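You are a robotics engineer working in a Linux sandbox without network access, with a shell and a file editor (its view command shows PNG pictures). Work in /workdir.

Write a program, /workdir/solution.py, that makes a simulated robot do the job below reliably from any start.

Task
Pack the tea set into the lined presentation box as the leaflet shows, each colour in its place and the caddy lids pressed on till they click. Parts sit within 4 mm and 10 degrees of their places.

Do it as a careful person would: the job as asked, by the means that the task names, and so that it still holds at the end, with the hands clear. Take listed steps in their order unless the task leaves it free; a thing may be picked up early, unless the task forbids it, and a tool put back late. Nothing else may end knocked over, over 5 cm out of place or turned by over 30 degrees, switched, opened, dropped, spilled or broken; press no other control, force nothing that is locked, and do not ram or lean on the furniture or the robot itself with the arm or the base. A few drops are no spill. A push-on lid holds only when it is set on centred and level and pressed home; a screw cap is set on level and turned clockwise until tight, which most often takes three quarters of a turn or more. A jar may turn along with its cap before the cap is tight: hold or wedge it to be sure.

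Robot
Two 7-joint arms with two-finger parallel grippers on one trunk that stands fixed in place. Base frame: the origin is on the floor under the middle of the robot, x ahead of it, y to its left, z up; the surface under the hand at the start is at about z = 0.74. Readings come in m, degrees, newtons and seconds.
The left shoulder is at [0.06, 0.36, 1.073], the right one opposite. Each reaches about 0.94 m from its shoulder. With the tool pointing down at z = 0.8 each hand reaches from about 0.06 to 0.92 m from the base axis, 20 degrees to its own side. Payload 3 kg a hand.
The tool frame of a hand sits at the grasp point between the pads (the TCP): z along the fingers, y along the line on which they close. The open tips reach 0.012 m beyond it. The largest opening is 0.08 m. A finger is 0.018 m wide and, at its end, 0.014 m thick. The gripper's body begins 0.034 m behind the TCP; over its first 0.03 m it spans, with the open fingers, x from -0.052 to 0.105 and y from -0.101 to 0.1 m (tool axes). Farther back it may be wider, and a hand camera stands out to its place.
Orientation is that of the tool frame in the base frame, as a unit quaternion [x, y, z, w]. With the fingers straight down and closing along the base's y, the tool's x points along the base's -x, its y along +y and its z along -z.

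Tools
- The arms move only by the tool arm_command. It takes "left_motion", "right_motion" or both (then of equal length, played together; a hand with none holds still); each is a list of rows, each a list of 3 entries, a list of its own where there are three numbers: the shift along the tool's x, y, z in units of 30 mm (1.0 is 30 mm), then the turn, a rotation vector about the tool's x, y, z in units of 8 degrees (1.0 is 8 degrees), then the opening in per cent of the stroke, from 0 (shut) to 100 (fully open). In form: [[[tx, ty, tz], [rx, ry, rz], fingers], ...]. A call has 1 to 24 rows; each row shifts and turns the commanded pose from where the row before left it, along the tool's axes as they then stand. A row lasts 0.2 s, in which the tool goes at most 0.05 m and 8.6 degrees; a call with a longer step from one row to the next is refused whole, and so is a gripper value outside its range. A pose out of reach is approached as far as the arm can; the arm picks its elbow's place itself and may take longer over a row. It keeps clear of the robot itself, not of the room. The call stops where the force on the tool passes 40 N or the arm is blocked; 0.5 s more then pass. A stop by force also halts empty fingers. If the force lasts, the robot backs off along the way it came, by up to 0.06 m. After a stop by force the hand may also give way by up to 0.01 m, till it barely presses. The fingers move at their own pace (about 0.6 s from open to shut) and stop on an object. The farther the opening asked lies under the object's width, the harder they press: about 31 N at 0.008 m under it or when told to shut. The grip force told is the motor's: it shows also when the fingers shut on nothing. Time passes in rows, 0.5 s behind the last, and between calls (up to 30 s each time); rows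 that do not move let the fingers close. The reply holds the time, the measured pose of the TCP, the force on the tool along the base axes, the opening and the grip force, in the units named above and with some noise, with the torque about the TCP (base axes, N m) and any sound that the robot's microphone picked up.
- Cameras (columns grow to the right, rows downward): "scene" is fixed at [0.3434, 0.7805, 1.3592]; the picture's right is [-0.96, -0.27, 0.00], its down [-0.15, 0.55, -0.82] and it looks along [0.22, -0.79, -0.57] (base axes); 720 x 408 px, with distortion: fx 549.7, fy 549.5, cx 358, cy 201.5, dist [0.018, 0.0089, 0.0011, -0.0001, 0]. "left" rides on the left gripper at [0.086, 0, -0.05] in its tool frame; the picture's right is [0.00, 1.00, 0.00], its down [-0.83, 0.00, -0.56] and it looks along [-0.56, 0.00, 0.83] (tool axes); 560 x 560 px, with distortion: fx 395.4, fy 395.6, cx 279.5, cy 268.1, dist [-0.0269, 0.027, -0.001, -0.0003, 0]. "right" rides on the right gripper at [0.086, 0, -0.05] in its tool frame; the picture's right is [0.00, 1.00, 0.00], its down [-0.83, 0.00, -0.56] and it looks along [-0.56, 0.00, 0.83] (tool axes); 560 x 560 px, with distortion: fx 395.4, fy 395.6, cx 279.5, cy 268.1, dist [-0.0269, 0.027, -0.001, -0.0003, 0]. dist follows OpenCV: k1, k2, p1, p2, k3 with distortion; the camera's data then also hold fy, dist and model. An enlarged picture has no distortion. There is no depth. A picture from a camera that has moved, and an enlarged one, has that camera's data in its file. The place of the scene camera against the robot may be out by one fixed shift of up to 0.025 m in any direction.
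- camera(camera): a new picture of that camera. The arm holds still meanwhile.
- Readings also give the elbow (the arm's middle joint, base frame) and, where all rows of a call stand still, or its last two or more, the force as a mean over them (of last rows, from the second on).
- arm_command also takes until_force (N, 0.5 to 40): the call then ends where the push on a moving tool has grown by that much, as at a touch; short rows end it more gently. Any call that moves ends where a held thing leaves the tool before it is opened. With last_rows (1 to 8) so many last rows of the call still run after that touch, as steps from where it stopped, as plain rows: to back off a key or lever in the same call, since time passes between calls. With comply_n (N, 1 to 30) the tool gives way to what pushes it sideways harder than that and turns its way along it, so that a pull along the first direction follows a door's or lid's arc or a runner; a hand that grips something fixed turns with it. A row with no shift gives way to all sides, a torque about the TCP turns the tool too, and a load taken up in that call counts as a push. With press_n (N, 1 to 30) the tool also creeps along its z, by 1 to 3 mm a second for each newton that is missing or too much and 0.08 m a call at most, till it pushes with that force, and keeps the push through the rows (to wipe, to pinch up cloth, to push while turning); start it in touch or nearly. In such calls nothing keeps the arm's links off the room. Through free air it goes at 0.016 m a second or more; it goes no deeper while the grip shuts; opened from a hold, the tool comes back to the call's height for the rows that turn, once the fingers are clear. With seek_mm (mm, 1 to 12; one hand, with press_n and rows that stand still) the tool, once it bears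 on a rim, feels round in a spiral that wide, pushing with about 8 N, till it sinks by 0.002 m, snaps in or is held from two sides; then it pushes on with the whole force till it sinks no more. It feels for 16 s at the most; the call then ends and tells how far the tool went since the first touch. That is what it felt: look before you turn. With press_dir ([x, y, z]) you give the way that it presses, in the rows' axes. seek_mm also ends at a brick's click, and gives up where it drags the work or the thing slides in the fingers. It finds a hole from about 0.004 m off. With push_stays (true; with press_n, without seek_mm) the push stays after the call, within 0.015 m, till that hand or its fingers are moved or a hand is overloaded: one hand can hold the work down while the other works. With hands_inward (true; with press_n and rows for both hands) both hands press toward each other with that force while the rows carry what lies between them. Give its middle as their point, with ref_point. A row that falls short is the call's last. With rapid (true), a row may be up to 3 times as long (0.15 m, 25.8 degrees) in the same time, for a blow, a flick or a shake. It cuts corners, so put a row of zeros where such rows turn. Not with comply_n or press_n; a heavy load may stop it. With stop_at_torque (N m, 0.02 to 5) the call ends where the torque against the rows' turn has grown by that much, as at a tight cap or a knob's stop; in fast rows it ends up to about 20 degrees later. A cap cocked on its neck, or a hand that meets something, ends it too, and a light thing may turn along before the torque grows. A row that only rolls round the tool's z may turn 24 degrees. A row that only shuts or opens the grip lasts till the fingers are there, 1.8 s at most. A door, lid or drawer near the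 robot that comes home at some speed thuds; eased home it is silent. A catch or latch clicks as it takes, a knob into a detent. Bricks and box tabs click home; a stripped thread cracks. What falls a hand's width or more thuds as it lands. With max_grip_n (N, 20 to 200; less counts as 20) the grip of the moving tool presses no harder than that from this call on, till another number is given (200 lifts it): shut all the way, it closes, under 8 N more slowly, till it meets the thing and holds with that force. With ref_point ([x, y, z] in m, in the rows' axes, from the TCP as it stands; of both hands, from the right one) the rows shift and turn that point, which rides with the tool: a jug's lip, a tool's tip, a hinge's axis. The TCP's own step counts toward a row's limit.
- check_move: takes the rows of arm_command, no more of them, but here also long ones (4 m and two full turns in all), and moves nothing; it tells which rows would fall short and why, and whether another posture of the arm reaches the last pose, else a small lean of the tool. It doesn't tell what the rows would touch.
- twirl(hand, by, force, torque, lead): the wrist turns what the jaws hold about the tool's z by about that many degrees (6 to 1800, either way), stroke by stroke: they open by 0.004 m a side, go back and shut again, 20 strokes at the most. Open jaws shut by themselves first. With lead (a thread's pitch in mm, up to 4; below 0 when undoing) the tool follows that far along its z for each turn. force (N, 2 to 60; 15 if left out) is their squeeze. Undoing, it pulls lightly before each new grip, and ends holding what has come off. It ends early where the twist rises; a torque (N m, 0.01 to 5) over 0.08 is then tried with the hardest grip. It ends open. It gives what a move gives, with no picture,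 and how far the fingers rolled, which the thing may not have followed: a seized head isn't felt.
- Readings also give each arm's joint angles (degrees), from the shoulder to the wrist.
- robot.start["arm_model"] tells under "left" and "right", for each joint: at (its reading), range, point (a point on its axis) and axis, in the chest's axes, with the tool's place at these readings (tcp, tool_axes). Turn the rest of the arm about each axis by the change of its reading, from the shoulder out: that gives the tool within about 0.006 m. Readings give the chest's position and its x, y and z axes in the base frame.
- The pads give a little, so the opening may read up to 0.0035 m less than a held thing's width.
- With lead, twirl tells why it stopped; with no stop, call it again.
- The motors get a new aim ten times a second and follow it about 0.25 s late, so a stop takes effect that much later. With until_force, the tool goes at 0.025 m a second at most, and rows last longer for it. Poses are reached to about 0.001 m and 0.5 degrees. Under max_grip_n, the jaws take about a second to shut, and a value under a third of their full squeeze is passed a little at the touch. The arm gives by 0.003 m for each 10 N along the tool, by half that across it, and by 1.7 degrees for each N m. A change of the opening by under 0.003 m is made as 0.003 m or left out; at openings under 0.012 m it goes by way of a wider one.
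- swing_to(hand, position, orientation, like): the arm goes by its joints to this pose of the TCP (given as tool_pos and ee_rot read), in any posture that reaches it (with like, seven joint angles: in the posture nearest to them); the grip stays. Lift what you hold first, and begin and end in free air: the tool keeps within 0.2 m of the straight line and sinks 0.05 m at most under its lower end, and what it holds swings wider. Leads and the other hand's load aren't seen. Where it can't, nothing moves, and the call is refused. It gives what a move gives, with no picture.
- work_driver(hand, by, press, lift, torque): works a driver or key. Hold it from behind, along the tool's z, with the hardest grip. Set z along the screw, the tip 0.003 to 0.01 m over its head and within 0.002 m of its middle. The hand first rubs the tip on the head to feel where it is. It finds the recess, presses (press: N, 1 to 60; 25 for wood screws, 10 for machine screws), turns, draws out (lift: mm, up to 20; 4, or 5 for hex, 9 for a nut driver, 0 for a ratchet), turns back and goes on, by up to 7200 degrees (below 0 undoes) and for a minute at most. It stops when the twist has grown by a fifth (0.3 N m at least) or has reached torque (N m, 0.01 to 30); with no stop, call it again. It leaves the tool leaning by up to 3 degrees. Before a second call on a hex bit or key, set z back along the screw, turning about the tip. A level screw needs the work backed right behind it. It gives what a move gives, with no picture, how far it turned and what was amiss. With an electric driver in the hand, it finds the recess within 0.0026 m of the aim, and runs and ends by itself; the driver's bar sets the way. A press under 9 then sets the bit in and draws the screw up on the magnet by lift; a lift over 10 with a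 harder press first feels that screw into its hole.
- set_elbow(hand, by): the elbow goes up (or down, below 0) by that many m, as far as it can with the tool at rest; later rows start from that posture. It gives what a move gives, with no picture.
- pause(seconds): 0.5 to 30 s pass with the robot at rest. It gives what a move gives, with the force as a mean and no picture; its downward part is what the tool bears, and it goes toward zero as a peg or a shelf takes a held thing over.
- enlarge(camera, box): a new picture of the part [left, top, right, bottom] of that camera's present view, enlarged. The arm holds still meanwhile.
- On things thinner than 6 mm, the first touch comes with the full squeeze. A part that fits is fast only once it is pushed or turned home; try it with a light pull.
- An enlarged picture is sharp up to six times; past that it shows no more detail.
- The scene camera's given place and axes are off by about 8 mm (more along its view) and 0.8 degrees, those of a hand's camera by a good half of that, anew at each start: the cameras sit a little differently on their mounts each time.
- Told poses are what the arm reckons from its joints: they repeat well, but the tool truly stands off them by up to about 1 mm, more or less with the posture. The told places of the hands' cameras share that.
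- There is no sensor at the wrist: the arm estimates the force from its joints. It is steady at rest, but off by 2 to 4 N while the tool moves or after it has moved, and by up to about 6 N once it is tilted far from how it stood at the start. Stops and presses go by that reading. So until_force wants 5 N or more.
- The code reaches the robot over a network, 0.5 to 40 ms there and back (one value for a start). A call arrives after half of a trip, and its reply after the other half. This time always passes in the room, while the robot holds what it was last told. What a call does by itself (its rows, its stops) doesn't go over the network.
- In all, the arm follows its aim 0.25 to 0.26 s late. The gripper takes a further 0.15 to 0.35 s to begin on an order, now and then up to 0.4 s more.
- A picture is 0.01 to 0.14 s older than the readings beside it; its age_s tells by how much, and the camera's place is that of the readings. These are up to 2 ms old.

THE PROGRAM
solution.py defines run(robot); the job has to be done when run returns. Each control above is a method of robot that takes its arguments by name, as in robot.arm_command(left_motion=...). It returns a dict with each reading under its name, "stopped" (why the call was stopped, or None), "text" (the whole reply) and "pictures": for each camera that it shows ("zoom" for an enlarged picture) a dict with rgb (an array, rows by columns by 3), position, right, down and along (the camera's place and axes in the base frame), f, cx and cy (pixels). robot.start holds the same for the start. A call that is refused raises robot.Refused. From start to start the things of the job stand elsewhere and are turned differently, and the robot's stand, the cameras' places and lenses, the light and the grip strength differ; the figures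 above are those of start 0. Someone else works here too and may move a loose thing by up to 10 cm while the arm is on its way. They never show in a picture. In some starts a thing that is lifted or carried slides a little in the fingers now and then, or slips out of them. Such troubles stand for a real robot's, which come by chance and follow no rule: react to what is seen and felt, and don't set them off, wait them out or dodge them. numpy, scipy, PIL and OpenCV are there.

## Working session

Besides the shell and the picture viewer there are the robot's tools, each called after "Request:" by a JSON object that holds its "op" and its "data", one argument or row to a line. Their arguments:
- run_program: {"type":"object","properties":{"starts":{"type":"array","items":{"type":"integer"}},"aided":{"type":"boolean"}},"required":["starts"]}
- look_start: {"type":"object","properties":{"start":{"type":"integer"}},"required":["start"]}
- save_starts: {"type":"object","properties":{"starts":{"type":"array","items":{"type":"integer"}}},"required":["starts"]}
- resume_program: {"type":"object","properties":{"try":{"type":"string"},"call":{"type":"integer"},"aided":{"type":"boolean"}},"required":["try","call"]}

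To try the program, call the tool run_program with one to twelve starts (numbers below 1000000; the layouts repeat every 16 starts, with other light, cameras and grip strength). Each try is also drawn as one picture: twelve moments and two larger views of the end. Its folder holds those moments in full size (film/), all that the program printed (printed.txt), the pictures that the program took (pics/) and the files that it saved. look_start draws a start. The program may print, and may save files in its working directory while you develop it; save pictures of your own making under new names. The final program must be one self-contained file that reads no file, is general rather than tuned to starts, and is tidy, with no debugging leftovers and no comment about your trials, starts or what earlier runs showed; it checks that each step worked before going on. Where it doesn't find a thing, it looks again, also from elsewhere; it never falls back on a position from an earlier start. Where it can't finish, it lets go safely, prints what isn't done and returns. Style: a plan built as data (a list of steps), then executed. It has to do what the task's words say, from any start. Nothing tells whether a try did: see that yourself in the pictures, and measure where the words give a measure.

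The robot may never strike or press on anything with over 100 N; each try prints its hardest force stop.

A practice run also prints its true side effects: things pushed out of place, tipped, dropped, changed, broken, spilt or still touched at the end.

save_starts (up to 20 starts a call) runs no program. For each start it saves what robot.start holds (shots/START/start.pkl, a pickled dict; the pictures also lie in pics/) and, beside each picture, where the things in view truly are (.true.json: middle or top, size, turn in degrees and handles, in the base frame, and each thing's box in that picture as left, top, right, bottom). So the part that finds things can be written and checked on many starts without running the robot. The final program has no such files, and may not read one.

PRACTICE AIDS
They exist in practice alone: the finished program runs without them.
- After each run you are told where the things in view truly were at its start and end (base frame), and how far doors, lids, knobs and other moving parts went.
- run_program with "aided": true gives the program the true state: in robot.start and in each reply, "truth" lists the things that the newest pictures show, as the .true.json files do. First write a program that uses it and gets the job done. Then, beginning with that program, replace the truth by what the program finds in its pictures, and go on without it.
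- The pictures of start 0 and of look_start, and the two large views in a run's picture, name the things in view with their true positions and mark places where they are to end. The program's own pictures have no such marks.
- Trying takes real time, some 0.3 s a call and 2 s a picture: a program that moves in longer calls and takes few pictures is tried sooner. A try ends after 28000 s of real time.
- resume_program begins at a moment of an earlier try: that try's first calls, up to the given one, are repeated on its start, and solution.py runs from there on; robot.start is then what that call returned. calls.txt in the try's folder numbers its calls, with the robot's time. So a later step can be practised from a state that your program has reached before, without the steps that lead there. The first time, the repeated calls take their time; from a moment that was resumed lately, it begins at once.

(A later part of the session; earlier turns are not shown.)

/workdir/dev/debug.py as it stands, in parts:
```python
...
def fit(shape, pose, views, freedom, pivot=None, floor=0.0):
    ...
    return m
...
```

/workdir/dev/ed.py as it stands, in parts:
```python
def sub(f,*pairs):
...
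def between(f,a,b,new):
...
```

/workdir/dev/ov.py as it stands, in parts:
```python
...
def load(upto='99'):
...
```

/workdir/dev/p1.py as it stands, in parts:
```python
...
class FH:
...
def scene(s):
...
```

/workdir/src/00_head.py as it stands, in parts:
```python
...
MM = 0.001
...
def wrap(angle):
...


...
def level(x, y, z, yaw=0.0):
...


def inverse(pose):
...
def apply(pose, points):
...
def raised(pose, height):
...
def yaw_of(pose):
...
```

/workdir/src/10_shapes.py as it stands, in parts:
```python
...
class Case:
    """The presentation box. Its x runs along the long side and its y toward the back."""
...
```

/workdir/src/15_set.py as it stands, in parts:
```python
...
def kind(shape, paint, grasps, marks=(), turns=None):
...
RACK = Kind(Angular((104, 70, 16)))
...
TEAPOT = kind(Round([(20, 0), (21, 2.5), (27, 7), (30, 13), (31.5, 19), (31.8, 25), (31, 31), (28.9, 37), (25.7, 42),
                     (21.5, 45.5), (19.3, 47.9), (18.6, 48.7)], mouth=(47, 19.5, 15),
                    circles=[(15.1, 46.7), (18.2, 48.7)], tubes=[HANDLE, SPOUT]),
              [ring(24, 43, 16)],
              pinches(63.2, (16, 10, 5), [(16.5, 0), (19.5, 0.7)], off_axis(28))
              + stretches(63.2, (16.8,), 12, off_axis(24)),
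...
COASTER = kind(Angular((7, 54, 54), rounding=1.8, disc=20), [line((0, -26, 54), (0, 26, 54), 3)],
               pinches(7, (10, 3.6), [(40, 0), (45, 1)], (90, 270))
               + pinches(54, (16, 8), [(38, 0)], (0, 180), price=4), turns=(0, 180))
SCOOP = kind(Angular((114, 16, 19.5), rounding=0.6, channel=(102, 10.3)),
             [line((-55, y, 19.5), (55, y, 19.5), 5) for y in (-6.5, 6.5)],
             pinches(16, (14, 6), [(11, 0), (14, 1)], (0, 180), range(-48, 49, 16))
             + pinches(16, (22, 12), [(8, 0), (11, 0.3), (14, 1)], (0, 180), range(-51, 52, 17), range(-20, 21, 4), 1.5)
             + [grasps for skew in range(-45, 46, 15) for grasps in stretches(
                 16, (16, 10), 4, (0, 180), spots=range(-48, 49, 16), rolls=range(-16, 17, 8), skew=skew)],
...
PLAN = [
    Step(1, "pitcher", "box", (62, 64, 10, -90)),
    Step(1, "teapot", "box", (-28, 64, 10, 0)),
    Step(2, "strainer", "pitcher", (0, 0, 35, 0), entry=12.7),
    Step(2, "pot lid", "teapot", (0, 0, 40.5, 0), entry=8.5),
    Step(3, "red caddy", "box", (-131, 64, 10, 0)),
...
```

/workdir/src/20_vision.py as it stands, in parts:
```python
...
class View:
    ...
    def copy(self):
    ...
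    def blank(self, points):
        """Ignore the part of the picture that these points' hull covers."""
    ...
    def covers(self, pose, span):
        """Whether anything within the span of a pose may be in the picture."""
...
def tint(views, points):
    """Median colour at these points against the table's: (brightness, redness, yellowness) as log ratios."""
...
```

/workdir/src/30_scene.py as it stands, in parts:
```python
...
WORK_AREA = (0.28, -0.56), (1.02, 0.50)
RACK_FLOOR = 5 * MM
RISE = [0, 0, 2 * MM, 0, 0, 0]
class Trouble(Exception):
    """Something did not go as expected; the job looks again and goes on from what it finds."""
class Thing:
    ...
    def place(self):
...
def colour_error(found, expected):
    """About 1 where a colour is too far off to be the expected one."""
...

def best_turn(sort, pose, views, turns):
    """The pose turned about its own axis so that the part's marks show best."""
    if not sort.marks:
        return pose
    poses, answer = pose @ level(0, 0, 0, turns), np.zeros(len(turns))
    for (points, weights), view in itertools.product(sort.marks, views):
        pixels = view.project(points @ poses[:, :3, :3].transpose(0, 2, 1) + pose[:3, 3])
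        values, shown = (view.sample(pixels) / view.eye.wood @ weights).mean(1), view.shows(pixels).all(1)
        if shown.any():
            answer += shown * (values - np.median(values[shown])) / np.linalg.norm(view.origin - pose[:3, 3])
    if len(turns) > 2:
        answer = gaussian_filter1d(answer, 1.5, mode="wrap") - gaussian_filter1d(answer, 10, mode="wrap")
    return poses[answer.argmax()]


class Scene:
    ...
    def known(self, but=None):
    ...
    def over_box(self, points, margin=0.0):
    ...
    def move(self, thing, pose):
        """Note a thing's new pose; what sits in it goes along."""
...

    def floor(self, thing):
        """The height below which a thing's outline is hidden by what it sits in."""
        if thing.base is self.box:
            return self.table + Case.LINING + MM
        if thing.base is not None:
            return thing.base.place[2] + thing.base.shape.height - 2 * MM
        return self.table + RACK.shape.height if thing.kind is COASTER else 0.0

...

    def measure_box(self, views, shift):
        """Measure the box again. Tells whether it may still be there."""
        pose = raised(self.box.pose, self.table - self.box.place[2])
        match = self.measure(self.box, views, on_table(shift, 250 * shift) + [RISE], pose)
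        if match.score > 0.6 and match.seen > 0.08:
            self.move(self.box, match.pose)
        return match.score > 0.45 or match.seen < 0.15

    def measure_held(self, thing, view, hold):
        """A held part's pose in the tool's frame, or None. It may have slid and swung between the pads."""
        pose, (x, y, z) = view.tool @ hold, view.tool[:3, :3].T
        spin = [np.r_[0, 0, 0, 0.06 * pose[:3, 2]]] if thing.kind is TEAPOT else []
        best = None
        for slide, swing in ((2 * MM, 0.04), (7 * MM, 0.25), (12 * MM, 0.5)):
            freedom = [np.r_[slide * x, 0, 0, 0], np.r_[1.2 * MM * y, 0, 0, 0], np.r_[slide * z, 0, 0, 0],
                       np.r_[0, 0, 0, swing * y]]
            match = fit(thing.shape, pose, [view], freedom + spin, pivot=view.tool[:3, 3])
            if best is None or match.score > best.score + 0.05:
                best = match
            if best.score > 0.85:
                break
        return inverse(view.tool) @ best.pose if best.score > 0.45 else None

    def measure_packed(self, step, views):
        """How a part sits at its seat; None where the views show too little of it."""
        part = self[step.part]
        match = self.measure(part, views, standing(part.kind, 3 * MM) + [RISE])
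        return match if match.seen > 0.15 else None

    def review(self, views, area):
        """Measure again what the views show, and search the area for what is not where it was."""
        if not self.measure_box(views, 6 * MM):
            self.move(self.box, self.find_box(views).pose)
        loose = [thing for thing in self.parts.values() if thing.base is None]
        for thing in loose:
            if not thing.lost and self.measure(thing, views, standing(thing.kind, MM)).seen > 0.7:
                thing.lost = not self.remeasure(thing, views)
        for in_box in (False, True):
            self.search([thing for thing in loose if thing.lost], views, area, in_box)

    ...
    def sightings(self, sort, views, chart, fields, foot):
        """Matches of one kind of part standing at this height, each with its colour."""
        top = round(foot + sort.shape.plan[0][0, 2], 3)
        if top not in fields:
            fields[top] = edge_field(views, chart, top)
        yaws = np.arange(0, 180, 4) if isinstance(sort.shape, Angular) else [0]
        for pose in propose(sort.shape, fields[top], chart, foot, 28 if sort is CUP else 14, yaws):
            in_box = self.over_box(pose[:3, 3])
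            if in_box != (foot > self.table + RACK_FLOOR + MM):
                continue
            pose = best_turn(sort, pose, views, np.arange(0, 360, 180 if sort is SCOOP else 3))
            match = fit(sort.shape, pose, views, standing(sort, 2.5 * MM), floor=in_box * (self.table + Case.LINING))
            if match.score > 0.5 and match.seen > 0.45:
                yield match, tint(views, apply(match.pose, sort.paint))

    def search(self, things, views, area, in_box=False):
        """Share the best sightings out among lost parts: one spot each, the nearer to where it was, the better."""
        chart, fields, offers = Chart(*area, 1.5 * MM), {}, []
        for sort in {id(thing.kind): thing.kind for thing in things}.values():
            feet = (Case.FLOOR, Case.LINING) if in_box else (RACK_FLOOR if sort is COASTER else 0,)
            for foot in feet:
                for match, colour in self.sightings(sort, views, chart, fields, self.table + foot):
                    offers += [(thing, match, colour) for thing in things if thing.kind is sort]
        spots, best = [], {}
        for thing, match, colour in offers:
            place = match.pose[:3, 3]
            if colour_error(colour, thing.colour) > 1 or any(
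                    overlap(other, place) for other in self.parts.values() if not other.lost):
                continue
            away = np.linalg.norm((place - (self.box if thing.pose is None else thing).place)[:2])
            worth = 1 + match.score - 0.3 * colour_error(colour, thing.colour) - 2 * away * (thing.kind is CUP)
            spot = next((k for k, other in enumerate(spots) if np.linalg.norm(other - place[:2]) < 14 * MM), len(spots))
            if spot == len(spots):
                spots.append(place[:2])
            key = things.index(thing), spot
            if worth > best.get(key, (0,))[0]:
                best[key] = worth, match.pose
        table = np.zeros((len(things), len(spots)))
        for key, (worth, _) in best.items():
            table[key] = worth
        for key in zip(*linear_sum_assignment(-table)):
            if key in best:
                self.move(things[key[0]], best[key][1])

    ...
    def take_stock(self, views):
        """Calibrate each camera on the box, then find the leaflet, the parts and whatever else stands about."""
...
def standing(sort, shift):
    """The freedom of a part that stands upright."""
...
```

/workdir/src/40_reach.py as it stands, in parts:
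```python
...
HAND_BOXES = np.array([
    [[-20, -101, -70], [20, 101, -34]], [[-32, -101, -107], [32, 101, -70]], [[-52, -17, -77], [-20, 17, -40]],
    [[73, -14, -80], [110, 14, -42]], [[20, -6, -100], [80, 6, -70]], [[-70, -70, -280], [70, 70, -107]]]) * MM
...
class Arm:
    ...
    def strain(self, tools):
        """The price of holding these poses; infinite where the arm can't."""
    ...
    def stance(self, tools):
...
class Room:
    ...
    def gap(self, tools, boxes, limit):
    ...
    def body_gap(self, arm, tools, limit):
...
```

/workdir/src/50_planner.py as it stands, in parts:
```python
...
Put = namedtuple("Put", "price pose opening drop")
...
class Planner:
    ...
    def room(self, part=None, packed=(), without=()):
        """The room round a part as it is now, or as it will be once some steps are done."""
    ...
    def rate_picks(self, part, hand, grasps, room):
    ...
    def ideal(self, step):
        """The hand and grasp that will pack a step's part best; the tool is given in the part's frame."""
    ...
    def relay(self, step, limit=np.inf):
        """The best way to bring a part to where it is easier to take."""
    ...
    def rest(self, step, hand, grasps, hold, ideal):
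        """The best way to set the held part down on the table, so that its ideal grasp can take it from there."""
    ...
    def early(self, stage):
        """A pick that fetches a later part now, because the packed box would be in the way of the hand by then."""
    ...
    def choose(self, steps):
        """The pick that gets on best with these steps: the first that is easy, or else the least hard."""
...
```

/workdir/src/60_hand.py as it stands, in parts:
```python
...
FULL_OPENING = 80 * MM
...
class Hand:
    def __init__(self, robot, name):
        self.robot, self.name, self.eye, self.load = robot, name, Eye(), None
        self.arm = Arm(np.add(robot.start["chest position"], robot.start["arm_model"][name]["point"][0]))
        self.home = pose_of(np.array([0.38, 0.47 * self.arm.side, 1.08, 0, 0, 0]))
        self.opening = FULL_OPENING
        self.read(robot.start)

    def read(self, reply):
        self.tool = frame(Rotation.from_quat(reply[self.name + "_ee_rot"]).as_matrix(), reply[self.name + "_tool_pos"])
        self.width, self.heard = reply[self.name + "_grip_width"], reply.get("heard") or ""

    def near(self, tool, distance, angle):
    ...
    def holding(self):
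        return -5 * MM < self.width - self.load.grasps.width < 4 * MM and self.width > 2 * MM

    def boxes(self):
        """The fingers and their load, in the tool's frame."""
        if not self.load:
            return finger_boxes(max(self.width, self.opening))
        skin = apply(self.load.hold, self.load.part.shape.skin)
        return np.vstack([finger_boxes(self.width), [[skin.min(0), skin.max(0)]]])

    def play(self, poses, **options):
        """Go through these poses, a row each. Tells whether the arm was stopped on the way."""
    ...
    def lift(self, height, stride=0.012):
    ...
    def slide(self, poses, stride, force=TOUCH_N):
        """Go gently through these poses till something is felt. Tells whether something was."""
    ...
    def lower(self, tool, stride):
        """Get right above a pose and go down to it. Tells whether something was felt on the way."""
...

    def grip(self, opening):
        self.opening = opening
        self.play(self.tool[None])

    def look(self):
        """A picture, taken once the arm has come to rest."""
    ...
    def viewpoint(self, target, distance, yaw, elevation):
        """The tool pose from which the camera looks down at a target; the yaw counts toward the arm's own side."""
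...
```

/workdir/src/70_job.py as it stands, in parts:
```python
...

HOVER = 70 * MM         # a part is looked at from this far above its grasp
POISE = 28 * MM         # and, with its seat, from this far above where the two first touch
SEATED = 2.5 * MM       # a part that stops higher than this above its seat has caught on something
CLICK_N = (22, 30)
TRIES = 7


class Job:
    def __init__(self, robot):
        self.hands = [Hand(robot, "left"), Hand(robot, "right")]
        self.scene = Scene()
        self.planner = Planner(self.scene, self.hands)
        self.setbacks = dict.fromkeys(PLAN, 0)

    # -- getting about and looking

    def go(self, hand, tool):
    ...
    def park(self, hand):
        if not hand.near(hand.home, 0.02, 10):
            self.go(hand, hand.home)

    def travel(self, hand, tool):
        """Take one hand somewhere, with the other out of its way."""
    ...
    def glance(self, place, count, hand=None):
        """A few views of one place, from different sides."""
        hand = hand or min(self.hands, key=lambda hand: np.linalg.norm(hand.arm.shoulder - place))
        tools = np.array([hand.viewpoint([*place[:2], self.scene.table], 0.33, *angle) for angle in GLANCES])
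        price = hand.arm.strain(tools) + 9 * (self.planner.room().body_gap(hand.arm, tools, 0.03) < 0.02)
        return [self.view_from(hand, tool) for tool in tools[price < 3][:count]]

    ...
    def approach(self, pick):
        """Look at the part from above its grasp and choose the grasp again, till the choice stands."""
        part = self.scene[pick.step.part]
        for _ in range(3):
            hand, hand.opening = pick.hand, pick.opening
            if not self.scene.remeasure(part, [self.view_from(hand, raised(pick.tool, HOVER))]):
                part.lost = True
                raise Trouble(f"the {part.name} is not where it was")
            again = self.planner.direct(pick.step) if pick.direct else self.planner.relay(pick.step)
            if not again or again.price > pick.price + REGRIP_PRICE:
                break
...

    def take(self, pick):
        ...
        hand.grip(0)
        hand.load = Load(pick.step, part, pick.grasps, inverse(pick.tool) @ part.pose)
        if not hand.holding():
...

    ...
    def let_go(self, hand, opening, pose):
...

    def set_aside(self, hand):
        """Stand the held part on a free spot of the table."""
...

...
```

```bash
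cd /workdir && cat dev/debug.py dev/build.sh dev/p1.py dev/ed.py dev/q.py dev/fv.py
```

```text
# ======== dev only ========
import pickle, time, traceback, functools
_log = open('log.txt', 'w', buffering=1); _state = {'t': 0, 'n': 0, 'pic': 0}; _snaps = []
def L(*a): print('%4d %6.1f' % (_state['n'], _state['t']), *a, file=_log)
def _r(v, k=1): return np.round(np.asarray(v, float), k).tolist()
def _d(a, b):
    d = inverse(a) @ b
    return 'd%s r%s' % (_r(d[:3, 3] * 1e3), _r(np.degrees(Rotation.from_matrix(d[:3, :3]).as_rotvec())))
class Recorder:
    def __init__(s, robot):
        s._r = robot; s.start = robot.start; s.Refused = robot.Refused; s._log = [('start', {}, s._slim(robot.start))]
    def _slim(s, r):
        r = dict(r)
        if r.get('pictures'): r['pictures'] = {c: {k: v for k, v in p.items() if k != 'rgb'} for c, p in r['pictures'].items()}
        return r
    def __getattr__(s, name):
        def f(**kw):
            _state['n'] += 1
            try: r = getattr(s._r, name)(**kw)
            except s.Refused as e:
                s._log.append((name, kw, {'refused': str(e)})); L('REFUSED', e); raise
            s._log.append((name, kw, s._slim(r))); _state['t'] = r.get('t', _state['t']); _state['last'] = r
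            if r.get('pictures'): _state['pic'] += 1
            extra = [l for l in r['text'].split('\n') if not l.startswith(('left_', 'right_', 'chest', 't:', 'taken', 'stops so far')) and 'allow a turn' not in l and 'as much as was asked' not in l]
            if extra: L('   TEXT', ' | '.join(extra)[:400])
            return r
        return f
def _wrap(owner, name, after):
    f = getattr(owner, name) if owner else globals()[name]
    def g(*a, **k):
        t = time.process_time(); r = f(*a, **k); after(r, time.process_time() - t, *a, **k); return r
    setattr(owner, name, g) if owner else globals().__setitem__(name, g)
def _pick(tag):
    def after(p, dt, s, *a):
        if p: L(tag, p.step.part, p.hand.name, 'direct' if p.direct else 'RELAY', 'price %.1f' % p.price, _r(p.tool[:3, 3], 3), _r(p.hand.arm.stance(p.tool)[3:], 0), 'open %.1f' % (p.opening * 1e3), 'rough' * p.grasps.rough, '%.1fs' % dt)
    return after
_wrap(Planner, 'choose', _pick('== CHOOSE')); _wrap(Planner, 'early', _pick('== EARLY')); _wrap(Job, 'approach', _pick('  final'))
_wrap(Planner, 'seat', lambda p, dt, *a: L('  seat', p and 'price %.1f open %.1f drop %.1f' % (p.price, p.opening * 1e3, p.drop * 1e3)))
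def _played(r, dt, h, poses, **k):
    R = _state['last']
    L('    %s %s n%d' % (h.name[0], 'feel' if k else 'move', len(poses)), 'STOP' * r, 'z %.1f' % ((h.tool[2, 3] - .74) * 1e3), 'err', _r((h.tool[:3, 3] - poses[-1][:3, 3]) * 1e3), '%.1fdeg' % np.degrees(Rotation.from_matrix((inverse(h.tool) @ poses[-1])[:3, :3]).magnitude()),
      'w %.1f' % (h.width * 1e3), 'F', R[h.name + '_ft_force'], 'q', _r(R[h.name + '_joint angles'], 0) if len(poses) > 8 and not k else '')
_wrap(Hand, 'play', _played)
def _looked(v, dt, h): v.index = _state['pic']; v.call = _state['n']; v.hand = h.name
_wrap(Hand, 'look', _looked)
_fit = fit
def fit(shape, pose, views, freedom, pivot=None, floor=0.0):
    m = _fit(shape, pose, views, freedom, pivot, floor)
    if _state.get('verbose'):
        name = next((k for k, v in globals().items() if isinstance(v, Kind) and v.shape is shape), '?')
        L('      fit', name, 'pic', [v.call for v in views][:3], 'score %.2f seen %.2f' % (m.score, m.seen), _d(pose, m.pose) if pivot is None else 'held ' + _d(frame(views[0].tool[:3, :3], pivot), m.pose @ inverse(pose) @ frame(views[0].tool[:3, :3], pivot)))
        _snaps.append(dict(name=name, pose=pose, out=m.pose, score=m.score, seen=m.seen, freedom=np.array(freedom, float), pivot=pivot, floor=floor, views=[(v.index, v.call, v.hand, v.tool, v.width, v.eye.mount, v.eye.wood, np.packbits(v.open) if len(views) == 1 else None) for v in views]))
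    return m
def _verbose(owner, name):
    f = getattr(owner, name)
    def g(*a, **k):
        was = _state.get('verbose'); _state['verbose'] = True
        try: return f(*a, **k)
        finally: _state['verbose'] = was
    setattr(owner, name, g)
for _n in ('remeasure', 'measure_box', 'measure_held', 'measure_packed'): _verbose(Scene, _n)
_verbose(Job, 'sight_seat')
def _stock(r, dt, s, *a):
    L('STOCK %.0fs' % dt, 'table', s.table, 'lost', [t.name for t in [s.leaflet, *s.parts.values()] if t.lost], 'box', _r(s.box.place, 4))
_wrap(Scene, 'take_stock', _stock); _wrap(Scene, 'review', _stock)
_init = Trouble.__init__
def _tinit(s, *a): _init(s, *a); L('!! TROUBLE', *a)
Trouble.__init__ = _tinit
_run = run
def run(robot):
    r = Recorder(robot); t = time.time()
    try: _run(r)
    except Exception: L(traceback.format_exc()); raise
    finally:
        L('END real %.0f cpu %.0f' % (time.time() - t, time.process_time())); pickle.dump(r._log, open('rec.pkl', 'wb')); pickle.dump(_snaps, open('fits.pkl', 'wb'))
#!/bin/bash
cd /workdir; cat src/*.py > solution.py; [ "$1" = debug ] && cat dev/debug.py >> solution.py; python3 -m py_compile solution.py && wc -l solution.py
"""offline planner test on the surveyed scenes"""
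from ov import *
import time
G=load('50'); globals().update(G)
class FH:
    def __init__(s,n): s.name=n; sg=1 if n=='left' else -1; s.arm=Arm((0.06,0.36*sg,1.073)); s.park=pose_of(np.array([.36,.48*sg,1.08,0,0,0])); s.tool=s.park; s.hold=None
    def effort(s,tools):
        d=s.arm.stance(tools)-s.arm.stance(s.tool); return np.abs(d[...,3])/500+np.linalg.norm(d[...,:2],axis=-1)
def scene(s):
    poses,cl,tk=pickle.load(open('scene%d.pkl'%s,'rb')); S=Scene(); S.clutter=cl; S.taken=tk
    for t in [S.box,S.leaflet,S.rack,*S.parts.values()]: S.move(t,poses[t.name])
    S.table=S.box.place[2]; return S
def simulate(S,verbose=True):
    H=[FH('left'),FH('right')]; P=Planner(S,H); out=[]; worst=0; n=0
    for stage in range(1,7):
        for it in range(16):
            todo=[st for st in PLAN if st.stage==stage and S[st.part].base is None and (st.base=='box' or S[st.base].base is not None)]
            if not todo: break
            t0=time.time(); pk=(P.early(stage) if stage<5 else None) or P.choose(todo); dt=time.time()-t0
            if not pk: out.append('  FAIL %s'%[t.part for t in todo]); worst=99; break
            h=pk.hand; part=S[pk.step.part]; note=''
            for o in H:
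                if o is not h: o.tool=o.park
            try: r=P.room().route(h.arm,h.tool,raised(pk.tool,.07),finger_boxes(pk.opening),False)
            except Trouble: note+=' NOROUTE1'
            h.tool=pk.tool; hold=pk.hold
            put=P.seat(pk.step,h,pk.grasps,hold) if pk.direct else P.rest(pk.step,h,pk.grasps,hold,P.ideal(pk.step))
            if not put: out.append('  NOPUT %s'%part.name); worst=99; break
            tool=raised(put.pose,put.drop)@inverse(hold); L=apply(hold,part.shape.skin)
            try: r=P.room(part).route(h.arm,h.tool,raised(tool,.05),[*finger_boxes(pk.grasps.width),np.array([L.min(0),L.max(0)])],True); note+=' z%.0f'%((r[2][2]-S.table)*1e3)
            except Trouble: note+=' NOROUTE2'
            a,b=h.arm.stance(pk.tool),h.arm.stance(tool); n+=1
            if verbose>1 or not pk.direct or pk.price>5 or 'NO' in note: out.append('  %-11s %s %s %.1f(put %.1f) pick %s h%.0f o%.0f%s | put %s o%.0f d%.0f%s %.1fs'%(part.name,h.name[0],'seat ' if pk.direct else 'RELAY',pk.price,put.price,a[3:].round().astype(int),-hold[:3,3]@hold[:3,2]*1e3,(pk.opening-pk.grasps.width)*1e3,' rough'*pk.grasps.rough,np.r_[b[:2]*1e3,b[3]].round().astype(int),(put.opening-pk.grasps.width)*1e3,put.drop*1e3,note,dt))
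            worst=max(worst,pk.price); h.tool=raised(tool,.07); S.move(part,put.pose)
            if pk.direct: part.base=S[pk.step.base]
    return out,worst,n
if __name__=='__main__':
    for s in map(int,sys.argv[2:]):
        t=time.time(); out,w,n=simulate(scene(s),int(sys.argv[1])); print('layout',s,'moves',n,'worst %.1f'%w,'%.0fs'%(time.time()-t)); print('\n'.join(out),flush=True)
def sub(f,*pairs):
    f='/workdir/src/'+f; s=open(f).read()
    for a,b in zip(pairs[::2],pairs[1::2]):
        assert s.count(a)==1,(f,a,s.count(a)); s=s.replace(a,b)
    open(f,'w').write(s)
def between(f,a,b,new):
    f='/workdir/src/'+f; s=open(f).read(); i=s.index(a); j=s.index(b,i) if b else len(s); open(f,'w').write(s[:i]+new+s[j:])
from p1 import *
for lay,name,hn in ((3,'teapot','left'),(12,'pink cup','left'),(3,'scoop','right')):
    S=scene(lay); h=FH(hn); P=Planner(S,[h]); part=S[name]; room=P.room(part); rows=[]
    for g in part.kind.grasps:
        if not g.rough: continue
        T=part.pose@g.tools; w,sw,be,tw=h.arm.posture(T); sp=np.linalg.norm(w,axis=1); ok=sp<0.7215
        if not ok.any(): continue
        bg=room.gap(T[ok],HAND_BOXES,.01); own=gaps(part.shape.skin,inverse(g.holds)[ok],HAND_BOXES,.01); fg=room.gap(T[ok],finger_boxes(g.width+g.plays[0]),.01)
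        for k,i in enumerate(np.nonzero(ok)[0]):
            if bg[k]>-.002 and own[k]>0: rows.append((sp[i],h.arm.stance(T[i]).round(3).tolist(),'swing %.0f bend %.0f twist %.0f body %.1f own %.1f fing %.1f play %.0f'%(sw[i],be[i],tw[i],bg[k]*1e3,own[k]*1e3,fg[k]*1e3,g.plays[0]*1e3)))
    print(lay,name,part.place,len(rows))
    for r in sorted(rows,key=lambda r:r[0])[:14]: print('  %.4f'%r[0],*r[1:])
"""view fits of a debug run:  fv.py run_dir call[:kind] ..."""
from ov import *; from mont import mont
G=load('70'); globals().update(G)
class Run:
    def __init__(s,d):
        s.d=d if d.startswith('/') else '/workdir/runs/'+d; s.log=pickle.load(open(s.d+'/rec.pkl','rb')); s.fits=pickle.load(open(s.d+'/fits.pkl','rb'))
        s.files=sorted(f for f in glob.glob(s.d+'/pics/*.png') if not f.split('/')[-1].startswith('000'))
        s.files.sort(key=lambda f:int(f.split('/')[-1].split('_')[0]))
    def view(s,rec,masked=True):
        idx,call,hand,tool,width,mount,wood,op=rec
        p=dict(s.log[call][2]['pictures'][hand]); p['rgb']=cv2.imread(s.files[idx-1])[...,::-1].copy()
        e=Eye(); e.mount,e.wood,e.slack=mount,wood,1.5e-3; v=View(p,e,tool,width); v.call=call; v.hand=hand
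        if op is not None and masked: v.open=np.unpackbits(op).reshape(v.open.shape)
        return v
    def truth(s,call): return s.log[call][2].get('truth')
def overlay(v,shape,pose,floor=0,size=420,scale=None,whole=False):
    c=v.project(pose[:3,3]+pose[:3,2]*shape.height/2); ext=2.5*max(shape.span,shape.height/1.6)*v.lens[0,0]/np.linalg.norm(v.origin-pose[:3,3])
    if whole or ext>560: c,ext=np.array([279.5,279.5]),560
    k=size/ext; M=np.array([[k,0,size/2-k*c[0]],[0,k,size/2-k*c[1]]])
    im=cv2.warpAffine((v.image*(0.65+0.35*v.open[...,None])).astype(np.uint8)[...,::-1],M,(size,size),flags=cv2.INTER_CUBIC)
    for e in outlines(shape,pose,[v],0,floor):
        off,tr=e.nearest(1.0)
        for u,o,t in zip(e.pixels@M[:,:2].T+M[:,2],off,tr):
            cv2.circle(im,(int(u[0]*16),int(u[1]*16)),18,(0,255,0) if t*np.exp(-(o/1.5)**4)>.5 else (0,0,255),-1,cv2.LINE_AA,4)
    return im
if __name__=='__main__':
    R=Run(sys.argv[1]); ims=[]
    for a in sys.argv[2:]:
        call,*k=a.split(':'); F=[f for f in R.fits if f['views'] and any(v[1]==int(call) for v in f['views']) and (not k or f['name']==k[0])]
        for name in dict.fromkeys(f['name'] for f in F):
            f=max((f for f in F if f['name']==name),key=lambda f:f['score']); v=R.view([v for v in f['views'] if v[1]==int(call)][0])
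            im=overlay(v,G[name].shape,f['out'],f['floor']); cv2.putText(im,'%s %s %.2f'%(call,name,f['score']),(4,14),0,.5,(255,255,255)); ims.append(im)
    mont(ims,4,1,'a.png')
```

```bash
cd /workdir/dev && cat > e3.py <<'EOF'
from ed import *
between('30_scene.py','    def floor(self, thing):','    def measure_box(','''    def floor(self, thing, pose):
        """The height below which the outline of a thing at this pose is hidden by what it sits in."""
        if thing.base not in (None, self.box):
            return thing.base.place[2] + thing.base.shape.height - 2 * MM
        if thing is not self.box and self.over_box(pose[:3, 3]):
            return self.table + Case.LINING + MM
        racked = thing.kind is COASTER and pose[2, 3] > self.table + RACK_FLOOR / 2
        return self.table + RACK.shape.height if racked else 0.0

    def clear_view(self, view, thing, pose):
        """The view without what stands in front of a thing at this pose."""
        view = view.copy()
        distance = np.linalg.norm((pose[:3, 3] - view.origin)[:2])
        for other in self.known(but=thing):
            if other is self.box:
                hides = not self.over_box(pose[:3, 3]) and self.over_box(np.linspace(pose[:3, 3], view.origin)).any()
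            elif other in (self.leaflet, self.rack, thing.base):
                hides = False
            else:
                hides = (thing is self.box or other.base is thing
                         or np.linalg.norm((other.place - view.origin)[:2]) < distance)
            if hides:
                skin = other.skin()
                view.blank(skin[skin[:, 2] >= self.floor(other, other.pose) - 2 * MM])
        return view

    def measure(self, thing, views, freedom, pose=None):
        """Fit a thing near a pose, or turned round there if that fits clearly better. A wrong colour scores nothing."""
        pose = thing.pose if pose is None else pose
        views = [self.clear_view(view, thing, pose) for view in views if view.covers(pose, thing.shape.span)]
        match = fit(thing.shape, pose, views, freedom, floor=self.floor(thing, pose))
        turned = best_turn(thing.kind, match.pose, views)
        if abs(wrap(yaw_of(turned) - yaw_of(match.pose))) > 6:
            other = fit(thing.shape, turned, views, freedom, floor=self.floor(thing, pose))
            match = other if other.score > match.score + 0.02 else match
        if thing.colour and match.seen:
            found = tint(views, apply(match.pose, thing.kind.paint))
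            if np.isfinite(found).all() and colour_error(found, thing.colour) > 1.3:
                return match._replace(score=0.0)
        return match

    def remeasure(self, thing, views):
        """Measure a standing part again. Tells whether it was there."""
        match = self.measure(thing, views, standing(thing.kind, 4 * MM))
        thing.lost = match.score < 0.5 or match.seen < 0.25
        if not thing.lost:
            self.move(thing, match.pose)
        return not thing.lost

''')
sub('30_scene.py','''def best_turn(sort, pose, views, turns):
    """The pose turned about its own axis so that the part's marks show best."""
    if not sort.marks:
        return pose
''','''def best_turn(sort, pose, views):
    """The pose turned about its own axis so that the part's marks show best."""
    if not sort.marks:
        return pose
    turns = np.arange(0, 360, 3 if isinstance(sort.shape, Round) else 180)
''',
'best_turn(sort, pose, views, np.arange(0, 360, 180 if sort is SCOOP else 3))','best_turn(sort, pose, views)',
'''        spin = [np.r_[0, 0, 0, 0.06 * pose[:3, 2]]] if thing.kind is TEAPOT else []
''','''        spin = np.r_[0, 0, 0, pose[:3, 2]] * (0.06 if isinstance(thing.shape, Round) else 0.02)
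''',
'''                       np.r_[0, 0, 0, swing * y]]
            match = fit(thing.shape, pose, [view], freedom + spin, pivot=view.tool[:3, 3])''',
'''                       np.r_[0, 0, 0, swing * y]] + ([spin] if thing.kind.turns else [])
            match = fit(thing.shape, pose, [view], freedom, pivot=view.tool[:3, 3])''',
'                thing.lost = not self.remeasure(thing, views)','                self.remeasure(thing, views)',
'(RACK_FLOOR if sort is COASTER else 0,)','(0, RACK_FLOOR) if sort is COASTER else (0,)')
between('30_scene.py','    def measure_packed(','    def review(','''    def sits_right(self, step, views):
        """Whether the views show a packed part at its seat; None if they show too little of it."""
        part = self[step.part]
        match = self.measure(part, views, standing(part.kind, 3 * MM) + [RISE])
        if match.seen < 0.2:
            return None
        if match.score < 0.45:
            return False
        self.move(part, match.pose)
        off = inverse(self.seat(step)) @ match.pose
        turn = min((abs(wrap(yaw_of(off) - turn)) for turn in part.kind.turns or ()), default=0)
        return bool(np.linalg.norm(off[:2, 3]) < 3.2 * MM and abs(off[2, 3]) < 3 * MM and turn < 8)

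''')

sub('60_hand.py','''        self.opening = FULL_OPENING
        self.read(robot.start)''','''        self.opening, self.heard = FULL_OPENING, ""
        self.read(robot.start)''',
'''        self.width, self.heard = reply[self.name + "_grip_width"], reply.get("heard") or ""
''','''        self.width = reply[self.name + "_grip_width"]
        self.heard += reply.get("heard") or ""
''',
'''        return -5 * MM < self.width - self.load.grasps.width < 4 * MM and self.width > 2 * MM
''','''        grasps = self.load.grasps
        return max(2 * MM, grasps.width - 5 * MM) < self.width < grasps.width + (12 if grasps.rough else 4) * MM
''',
'''    def grip(self, opening):''','''    def feel_in(self):
        """Feel round for the hole on whose rim the load has caught, and ease off afterwards."""
        self.play(self.tool[None], press_n=9, seek_mm=4, press_dir=(-self.tool[2, :3]).tolist())

    def grip(self, opening):''')

between('70_job.py','HOVER = ','class Job','''HOVER = 70 * MM         # a part is looked at from this far above its grasp
POISE = 28 * MM         # and, with its seat, from this far above where the two first touch
CLICK_N = (22, 30)
TRIES = 7


''')
sub('70_job.py','''        if not hand.near(hand.home, 0.02, 10):
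            self.go(hand, hand.home)''','''        if not hand.near(hand.home, 0.02, 10):
            self.go(hand, hand.home)''',
'''        tools = np.array([hand.viewpoint([*place[:2]''','''        hand.opening = hand.opening if hand.load else FULL_OPENING
        tools = np.array([hand.viewpoint([*place[:2]''',
'''HOVER))]):
                part.lost = True
''','''HOVER))]):
''','inverse(pick.tool) @ part.pose)','pick.hold)')
between('70_job.py','    def set_aside(',None,'''    def sight_load(self, hand):
        """Measure how the hand holds its part. Gives the picture without the part, or None if it wasn't made out."""
        view, part = hand.look(), hand.load.part
        hold = self.scene.measure_held(part, view, hand.load.hold)
        if hold is None:
            return None
        hand.load = hand.load._replace(hold=hold)
        view.blank(apply(hand.tool @ hold, part.shape.skin * 1.04))
        return view

    def set_aside(self, hand):
        """Stand the held part on a free spot of the table, or else back where it came from."""
        self.sight_load(hand)
        step, part, grasps, hold = hand.load
        for tries_left in (3, 2, 1, 0):
            put = tries_left and self.planner.rest(step, hand, grasps, hold, self.planner.ideal(step))
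            put = put or Put(0, part.pose, grasps.width + grasps.plays[-1], 0)
            tool = put.pose @ inverse(hold)
            self.travel(hand, raised(tool, 0.05))
            if not hand.lower(raised(tool, 14 * MM), 5 * MM) or not tries_left:
                hand.lower(raised(tool, -5 * MM), 2.5 * MM)
                return self.let_go(hand, put.opening, put.pose)
            self.scene.taken = np.vstack([self.scene.taken, put.pose[:2, 3]])
            hand.lift(0.04)

    def sight_base(self, hand, view):
        """Measure what the held part goes into. Tells whether it was where it had been."""
        base = self.scene[hand.load.step.base]
        if base is self.scene.box:
            return self.scene.measure_box([view], 2 * MM) or self.scene.measure_box([view], 10 * MM)
        match = self.scene.measure(base, [view], standing(base.kind, 3 * MM) + [RISE])
        if match.score > 0.5:
            self.scene.move(base, match.pose)
        return match.score > 0.5

    def insert(self, hand, put, feel):
        """Lower the held part into its seat, and press it home if it clicks. Tells whether it went in."""
        step, seat = hand.load.step, put.pose @ inverse(hand.load.hold)

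        def caught():
            return hand.tool[2, 3] - seat[2, 3] > max(put.drop + 2.5 * MM, 4 * MM)

        hand.heard = ""
        if hand.lower(raised(seat, (step.entry + 6) * MM), 5 * MM):
            return False
        hand.lower(raised(seat, put.drop or -2.5 * MM), 2 * MM)
        if caught() and feel:
            hand.feel_in()
        if not step.click:
            return not caught()
        for force in CLICK_N:
            if not hand.clicked() and not caught():
                hand.slide([raised(hand.tool, -force * 0.5 * MM)], MM, force)
        return hand.clicked()

    def pack(self, hand):
        step, part, grasps, _ = hand.load
        misses = 0

        def poise():
            put = self.planner.seat(step, hand, grasps, hand.load.hold)
            return put, put and raised(put.pose, step.entry * MM + POISE) @ inverse(hand.load.hold)

        for _ in range(5):
            put, above = poise()
            if not put or misses == 3:
                break
            self.travel(hand, above)
            view = self.sight_load(hand)
            if not view:
                break
            if not self.sight_base(hand, view):
                self.scene.review(self.glance(self.scene.box.place, 2, hand), WORK_AREA)
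            put, above = poise()
            if put and hand.near(above, 8 * MM, 5):
                if self.insert(hand, put, feel=misses > 0):
                    self.let_go(hand, put.opening, put.pose)
                    part.base = self.scene[step.base]
                    return self.confirm(step, [hand.look()])
                misses += 1
                hand.lift(above[2, 3] - hand.tool[2, 3])
        raise Trouble(f"the {part.name} did not go in")

    def confirm(self, step, views):
        """Make sure that a packed part sits at its seat, with more views if these leave a doubt."""
        part = self.scene[step.part]
        if self.scene.sits_right(step, views):
            return
        views = self.glance(part.place, 3)
        self.scene.measure_box(views, 6 * MM)
        if self.scene.sits_right(step, views) is False:
            part.base = None
            self.scene.remeasure(part, views)
            raise Trouble(f"the {part.name} does not sit right")

    # -- working through the plan

    def free(self, hand):
        """Raise a hand clear of the things, and rid it of its load."""
        if hand.load and not hand.holding():
            part, pose, hand.load = hand.load.part, hand.tool @ hand.load.hold, None
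            part.pose, part.lost = level(*pose[:2, 3], self.scene.table), True
        if hand.tool[2, 3] < self.scene.table + 0.1:
            hand.lift(self.scene.table + 0.12 - hand.tool[2, 3])
        if hand.load:
            self.set_aside(hand)

    def attempt(self, task, *arguments):
        """Do a task, and tell whether that went well. After a setback both hands are made free again."""
        tasks = [lambda: task(*arguments)] + 3 * [lambda: [self.free(hand) for hand in self.hands]]
        for number, action in enumerate(tasks):
            try:
                action()
                return number == 0
            except Trouble as trouble:
                print(trouble)
        return False

    def due(self, stage):
        """The steps of a stage that are not done, can be done, and have not been given up."""
        return [step for step in PLAN if step.stage == stage and self.scene[step.part].base is None
                and (step.base == "box" or self.scene[step.base].base) and self.setbacks[step] < TRIES]

    def carry_out(self, pick):
        pick = self.approach(pick)
        self.take(pick)
        if pick.direct:
            self.pack(pick.hand)
        else:
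            self.setbacks[pick.step] += 0.5
            self.set_aside(pick.hand)

    def work(self, stage):
        """Pack the parts of one stage, after fetching those of later stages that it would shut in."""
        while (pick := self.planner.early(stage)) and self.setbacks[pick.step] < 2:
            self.setbacks[pick.step] += not self.attempt(self.carry_out, pick)
        while steps := self.due(stage):
            step = next((step for step in steps if self.scene[step.part].lost), None)
            if step:
                self.setbacks[step] += 0.25 if self.attempt(self.find, self.scene[step.part]) else TRIES / 3
            elif pick := self.planner.choose(steps):
                step = pick.step if pick.step in steps else steps[0]
                self.setbacks[step] += not self.attempt(self.carry_out, pick)
            else:
                print(f"there is no way to take the {steps[0].part}")
                self.setbacks[steps[0]] += TRIES / 2
                self.scene[steps[0].part].lost = True

    def inspect(self):
        """Look the box over. Tells whether all that was packed still sits right."""
        views = self.glance(self.scene.box.place, 3)
        self.scene.review(views, WORK_AREA)
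        covered = [part.base for part in self.scene.parts.values()]
        return all([self.attempt(self.confirm, step, views) for step in PLAN
                    if self.scene[step.part].base and self.scene[step.part] not in covered])

    def execute(self):
        self.take_stock()
        for _ in range(3):
            for stage in sorted({step.stage for step in PLAN}):
                self.work(stage)
            if self.inspect():
                break

    def withdraw(self):
        for hand in self.hands:
            hand.opening = FULL_OPENING
            self.park(hand)


def run(robot):
    job = Job(robot)
    job.attempt(job.execute)
    job.attempt(job.withdraw)
    left = [step.part for step in PLAN if job.scene[step.part].base is None]
    print("Not packed: " + ", ".join(left) if left else "The tea set is packed.")
''')
sub('60_hand.py','''    def boxes(self):''','''    def clicked(self):
        return "snap" in self.heard or "click" in self.heard

    def boxes(self):''')
EOF
python3 e3.py && sed -i "s/'measure_packed')/'sits_right')/; s/_verbose(Job, 'sight_seat')/_verbose(Job, 'sight_base')/" debug.py && cat ov.py && ls ../runs && grep -n "rest\b\|def rest" ../src/50_planner.py | head
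```

```text
import sys,glob,pickle,json,cv2,numpy as np
SRC='/workdir/src/'
def load(upto='99'):
    g={}
    exec(compile(''.join(open(f).read() for f in sorted(glob.glob(SRC+'*.py')) if f.split('/')[-1][:2]<=upto),'all','exec'),g); return g
def mkview(G,h,p,last,eye):
    from scipy.spatial.transform import Rotation as Rot
    tool=G['frame'](Rot.from_quat(last[h+'_ee_rot']).as_matrix(),last[h+'_tool_pos'])
    v=G['View'](p,eye,tool,last[h+'_grip_width']); v.hand=h; return v
def draw(G,v,items,scale=1,crop=None,col=(0,0,255)):
    im=cv2.resize(v.image.astype(np.uint8)[...,::-1],None,fx=scale,fy=scale,interpolation=cv2.INTER_CUBIC)
    for sh,pose in items:
        P,T=sh.outline(G['apply'](G['inverse'](pose),v.origin))
        for u in (v.project(G['apply'](pose,P))+0.5)*scale-0.5:
            if np.abs(u).max()<5000: cv2.circle(im,(int(u[0]*16),int(u[1]*16)),14,col,-1,cv2.LINE_AA,4)
    if crop is not None:
        c=(v.project(items[0][1][:3,3]+[0,0,items[0][0].height/2])*scale).astype(int); im=cv2.getRectSubPix(im,(crop,crop),(float(c[0]),float(c[1])))
    return im
002_start0
003_start0
004_start0
005_start6
006_start0
006_start1
006_start2
006_start3
006_start4
006_start5
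006_start6
006_start7
007_start10
007_start11
007_start12
007_start13
007_start14
007_start15
007_start8
007_start9
008_start7
009_start0
010_start0
011_start5
011_start9
012_start5
94:            put = self.rest(step, hand, grasps, grasps.holds[prices.argmin()], ideal)
125:    def rest(self, step, hand, grasps, hold, ideal):
```

```bash
cd /workdir/dev && cat > e3.py <<'EOF'
from ed import *
between('70_job.py','    def carry_out(','    def inspect(','''    def carry_out(self, pick):
        pick = self.approach(pick)
        self.take(pick)
        if pick.direct:
            self.pack(pick.hand)
        else:
            self.set_aside(pick.hand)

    def try_pick(self, pick, step):
        went_well = self.attempt(self.carry_out, pick)
        self.setbacks[step] += 0.5 * (not pick.direct) if went_well else 1

    def work(self, stage):
        """Pack the parts of one stage, after fetching those of later stages that it would shut in."""
        while (pick := self.planner.early(stage)) and self.setbacks[pick.step] < 2:
            self.try_pick(pick, pick.step)
        while steps := self.due(stage):
            step = next((step for step in steps if self.scene[step.part].lost), None)
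            if step:
                self.setbacks[step] += 0.25 if self.attempt(self.find, self.scene[step.part]) else TRIES / 3
            elif pick := self.planner.choose(steps):
                self.try_pick(pick, pick.step if pick.step in steps else steps[0])
            else:
                print(f"there is no way to take the {steps[0].part}")
                self.setbacks[steps[0]] += TRIES / 2
                self.scene[steps[0].part].lost = True

''')
EOF
python3 e3.py; export OMP_NUM_THREADS=1 OPENBLAS_NUM_THREADS=1; cat > q2.py <<'EOF'
from p1 import *
for lay,name,hn in ((12,'pink cup','left'),):
    S=scene(lay); h=FH(hn); P=Planner(S,[h,FH('right')]); part=S[name]; room=P.room(part); step=[s for s in PLAN if s.part==name][0]
    for g in part.kind.grasps:
        pr,op=P.rate_picks(part,h,g,room)
        T=part.pose@g.tools; st=h.arm.strain(T)
        if np.isfinite(st).any():
            i=np.nonzero(np.isfinite(st))[0]
            print(g.rough,[(h.arm.stance(T[k])[3:].round().tolist(),round(st[k],1),round(pr[k],1), (room.body_gap(h.arm,T[k:k+1],.01)*1e3).round(1), (room.gap(T[k:k+1],HAND_BOXES,.01)*1e3).round(1)) for k in i])
    print(P.relay(step))
EOF
python3 q2.py; python3 q.py
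```

```text
False [([-190.0, -38.0, -0.0], np.float64(2.4), np.float64(inf), array([-11.7]), array([-11.7])), ([-180.0, -38.0, 0.0], np.float64(1.9), np.float64(inf), array([-11.6]), array([-11.6]))]
False [([-190.0, -38.0, -0.0], np.float64(2.3), np.float64(inf), array([-13.2]), array([-13.2])), ([-180.0, -38.0, 0.0], np.float64(1.8), np.float64(inf), array([-12.]), array([-12.]))]
False [([-190.0, -38.0, -0.0], np.float64(2.2), np.float64(inf), array([-13.4]), array([-13.4])), ([-180.0, -38.0, 0.0], np.float64(1.7), np.float64(inf), array([-10.1]), array([-10.1]))]
True [([-192.0, -33.0, -0.0], np.float64(1.9), np.float64(inf), array([-12.6]), array([-12.6])), ([-188.0, -33.0, 0.0], np.float64(1.3), np.float64(inf), array([-15.]), array([-15.])), ([-184.0, -33.0, 0.0], np.float64(1.1), np.float64(inf), array([-11.]), array([-11.])), ([-180.0, -33.0, 0.0], np.float64(1.1), np.float64(inf), array([-9.3]), array([-9.3])), ([-176.0, -33.0, -0.0], np.float64(1.3), np.float64(inf), array([-12.5]), array([-12.5])), ([-172.0, -33.0, -0.0], np.float64(1.5), np.float64(inf), array([-17.]), array([-17.])), ([-168.0, -33.0, 0.0], np.float64(1.8), np.float64(inf), array([-18.4]), array([-18.4]))]
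True [([-188.0, -39.0, -0.0], np.float64(0.9), np.float64(inf), array([-15.]), array([-15.])), ([-184.0, -39.0, -0.0], np.float64(0.5), np.float64(inf), array([-12.5]), array([-12.5])), ([-180.0, -39.0, 0.0], np.float64(0.5), np.float64(inf), array([-9.]), array([-9.])), ([-176.0, -39.0, -0.0], np.float64(0.8), np.float64(inf), array([-8.8]), array([-8.8])), ([-172.0, -39.0, -0.0], np.float64(1.4), np.float64(inf), array([-13.3]), array([-13.3])), ([-168.0, -39.0, 0.0], np.float64(1.9), np.float64(inf), array([-17.6]), array([-17.6])), ([-164.0, -39.0, -0.0], np.float64(2.3), np.float64(inf), array([-18.3]), array([-18.3])), ([-160.0, -39.0, -0.0], np.float64(2.6), np.float64(inf), array([-18.2]), array([-18.2]))]
True [([-204.0, -45.0, 0.0], np.float64(4.1), np.float64(inf), array([0.1]), array([0.1])), ([-188.0, -45.0, -0.0], np.float64(3.0), np.float64(inf), array([-14.7]), array([-14.7])), ([-184.0, -45.0, 0.0], np.float64(2.5), np.float64(inf), array([-13.8]), array([-13.8])), ([-180.0, -45.0, 0.0], np.float64(2.4), np.float64(inf), array([-9.8]), array([-9.8])), ([-176.0, -45.0, -0.0], np.float64(2.7), np.float64(inf), array([-6.]), array([-6.])), ([-172.0, -45.0, -0.0], np.float64(2.9), np.float64(inf), array([-9.4]), array([-9.4])), ([-168.0, -45.0, 0.0], np.float64(3.2), np.float64(inf), array([-13.6]), array([-13.6])), ([-164.0, -45.0, -0.0], np.float64(3.6), np.float64(inf), array([-17.5]), array([-17.5]))]
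True [([-200.0, -50.0, -0.0], np.float64(5.6), np.float64(inf), array([-2.1]), array([-2.1])), ([-188.0, -50.0, 0.0], np.float64(4.7), np.float64(inf), array([-14.4]), array([-14.4])), ([-184.0, -50.0, 0.0], np.float64(4.0), np.float64(inf), array([-14.7]), array([-14.7])), ([-180.0, -50.0, 0.0], np.float64(4.0), np.float64(inf), array([-10.4]), array([-10.4])), ([-176.0, -50.0, -0.0], np.float64(4.6), np.float64(inf), array([-6.3]), array([-6.3])), ([-172.0, -50.0, -0.0], np.float64(4.7), np.float64(inf), array([-7.6]), array([-7.6])), ([-168.0, -50.0, 0.0], np.float64(4.8), np.float64(inf), array([-12.3]), array([-12.3]))]
None
3 teapot [0.93652631 0.23276899 0.74      ] 4
  0.7202 [0.928, 0.24, 0.767, -222.135, -45.0, 0.0] swing -33 bend 27 twist 97 body 10.0 own 10.0 fing 10.0 play 17
  0.7206 [0.928, 0.24, 0.767, -222.135, -39.0, 0.0] swing -18 bend 36 twist 115 body 10.0 own 10.0 fing 10.0 play 17
  0.7210 [0.928, 0.24, 0.767, -222.135, -50.0, 0.0] swing -43 bend 23 twist 84 body 10.0 own 10.0 fing 10.0 play 17
  0.7213 [0.929, 0.241, 0.767, -226.135, -45.0, 0.0] swing -26 bend 34 twist 99 body 10.0 own 10.0 fing 10.0 play 17
12 pink cup [0.94426268 0.28720198 0.74      ] 14
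  0.7140 [0.934, 0.292, 0.768, -204.0, -50.0, 0.0] swing -46 bend 6 twist 100 body 2.8 own 10.0 fing 10.0 play 18
  0.7148 [0.934, 0.292, 0.768, -204.0, -39.0, -0.0] swing -26 bend 19 twist 126 body -1.7 own 10.0 fing 10.0 play 18
  0.7155 [0.934, 0.292, 0.768, -204.0, -45.0, 0.0] swing -40 bend 12 twist 108 body 0.1 own 10.0 fing 10.0 play 18
  0.7166 [0.935, 0.292, 0.768, -208.0, -39.0, 0.0] swing -25 bend 23 twist 121 body 2.6 own 10.0 fing 10.0 play 18
  0.7176 [0.935, 0.292, 0.768, -208.0, -50.0, 0.0] swing -49 bend 10 twist 90 body 7.2 own 10.0 fing 10.0 play 18
  0.7184 [0.935, 0.293, 0.768, -212.0, -39.0, 0.0] swing -24 bend 27 twist 117 body 6.8 own 10.0 fing 10.0 play 18
  0.7191 [0.935, 0.292, 0.768, -208.0, -45.0, -0.0] swing -43 bend 15 twist 100 body 4.9 own 10.0 fing 10.0 play 18
  0.7193 [0.935, 0.293, 0.768, -212.0, -45.0, -0.0] swing -39 bend 19 twist 98 body 9.7 own 10.0 fing 10.0 play 18
  0.7199 [0.935, 0.292, 0.768, -208.0, -33.0, -0.0] swing -11 bend 35 twist -222 body 0.5 own 10.0 fing 10.0 play 18
  0.7200 [0.935, 0.294, 0.768, -216.0, -45.0, -0.0] swing -35 bend 24 twist 98 body 10.0 own 10.0 fing 10.0 play 18
  0.7203 [0.935, 0.294, 0.768, -216.0, -39.0, 0.0] swing -21 bend 32 twist 115 body 10.0 own 10.0 fing 10.0 play 18
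  0.7211 [0.936, 0.294, 0.768, -220.0, -45.0, 0.0] swing -29 bend 30 twist 99 body 10.0 own 10.0 fing 10.0 play 18
  0.7214 [0.935, 0.294, 0.768, -216.0, -50.0, -0.0] swing -46 bend 20 twist 84 body 10.0 own 10.0 fing 10.0 play 18
  0.7215 [0.936, 0.295, 0.768, -224.0, -50.0, 0.0] swing -29 bend 34 twist 92 body 10.0 own 10.0 fing 10.0 play 18
3 scoop [ 0.9459339  -0.34737202  0.74      ] 19
  0.7103 [0.927, -0.4, 0.756, 213.306, -27.0, 16.0] swing 5 bend 23 twist -223 body -1.3 own 10.0 fing -9.4 play 48
  0.7126 [0.93, -0.385, 0.756, 213.306, -27.0, 16.0] swing 4 bend 24 twist -220 body 1.0 own 10.0 fing -9.4 play 48
  0.7151 [0.93, -0.385, 0.758, 213.306, -33.0, 8.0] swing 17 bend 26 twist 120 body 0.0 own 10.0 fing -2.1 play 48
  0.7154 [0.933, -0.369, 0.756, 213.306, -27.0, 16.0] swing 2 bend 26 twist -217 body 0.5 own 10.0 fing -9.4 play 48
  0.7161 [0.933, -0.369, 0.758, 213.306, -39.0, 8.0] swing 30 bend 19 twist 106 body -1.6 own 10.0 fing -2.0 play 48
  0.7170 [0.933, -0.369, 0.758, 213.306, -33.0, 8.0] swing 15 bend 27 twist 124 body 3.6 own 10.0 fing -2.1 play 48
  0.7184 [0.937, -0.353, 0.756, 213.306, -27.0, 16.0] swing 1 bend 29 twist -215 body 0.3 own 10.0 fing -9.4 play 48
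  0.7184 [0.927, -0.4, 0.758, 213.306, -27.0, 8.0] swing 8 bend 35 twist 131 body 4.6 own 10.0 fing -2.3 play 48
  0.7191 [0.93, -0.385, 0.756, 123.306, -27.0, -16.0] swing -12 bend 34 twist -105 body 2.7 own 5.3 fing -9.4 play 48
  0.7191 [0.937, -0.353, 0.758, 213.306, -33.0, 8.0] swing 13 bend 29 twist 128 body 1.8 own 10.0 fing -2.1 play 48
  0.7192 [0.93, -0.385, 0.759, 213.306, -39.0, 0.0] swing 24 bend 31 twist 108 body 3.0 own 10.0 fing 5.0 play 48
  0.7203 [0.933, -0.369, 0.759, 213.306, -39.0, 0.0] swing 22 bend 33 twist 112 body 3.7 own 10.0 fing 5.0 play 48
  0.7204 [0.93, -0.385, 0.758, 213.306, -27.0, 8.0] swing 7 bend 38 twist 134 body 5.0 own 10.0 fing -2.3 play 48
  0.7206 [0.929, -0.403, 0.758, -131.694, -39.0, 8.0] swing 20 bend 38 twist 95 body 5.0 own 10.0 fing -1.3 play 37
```

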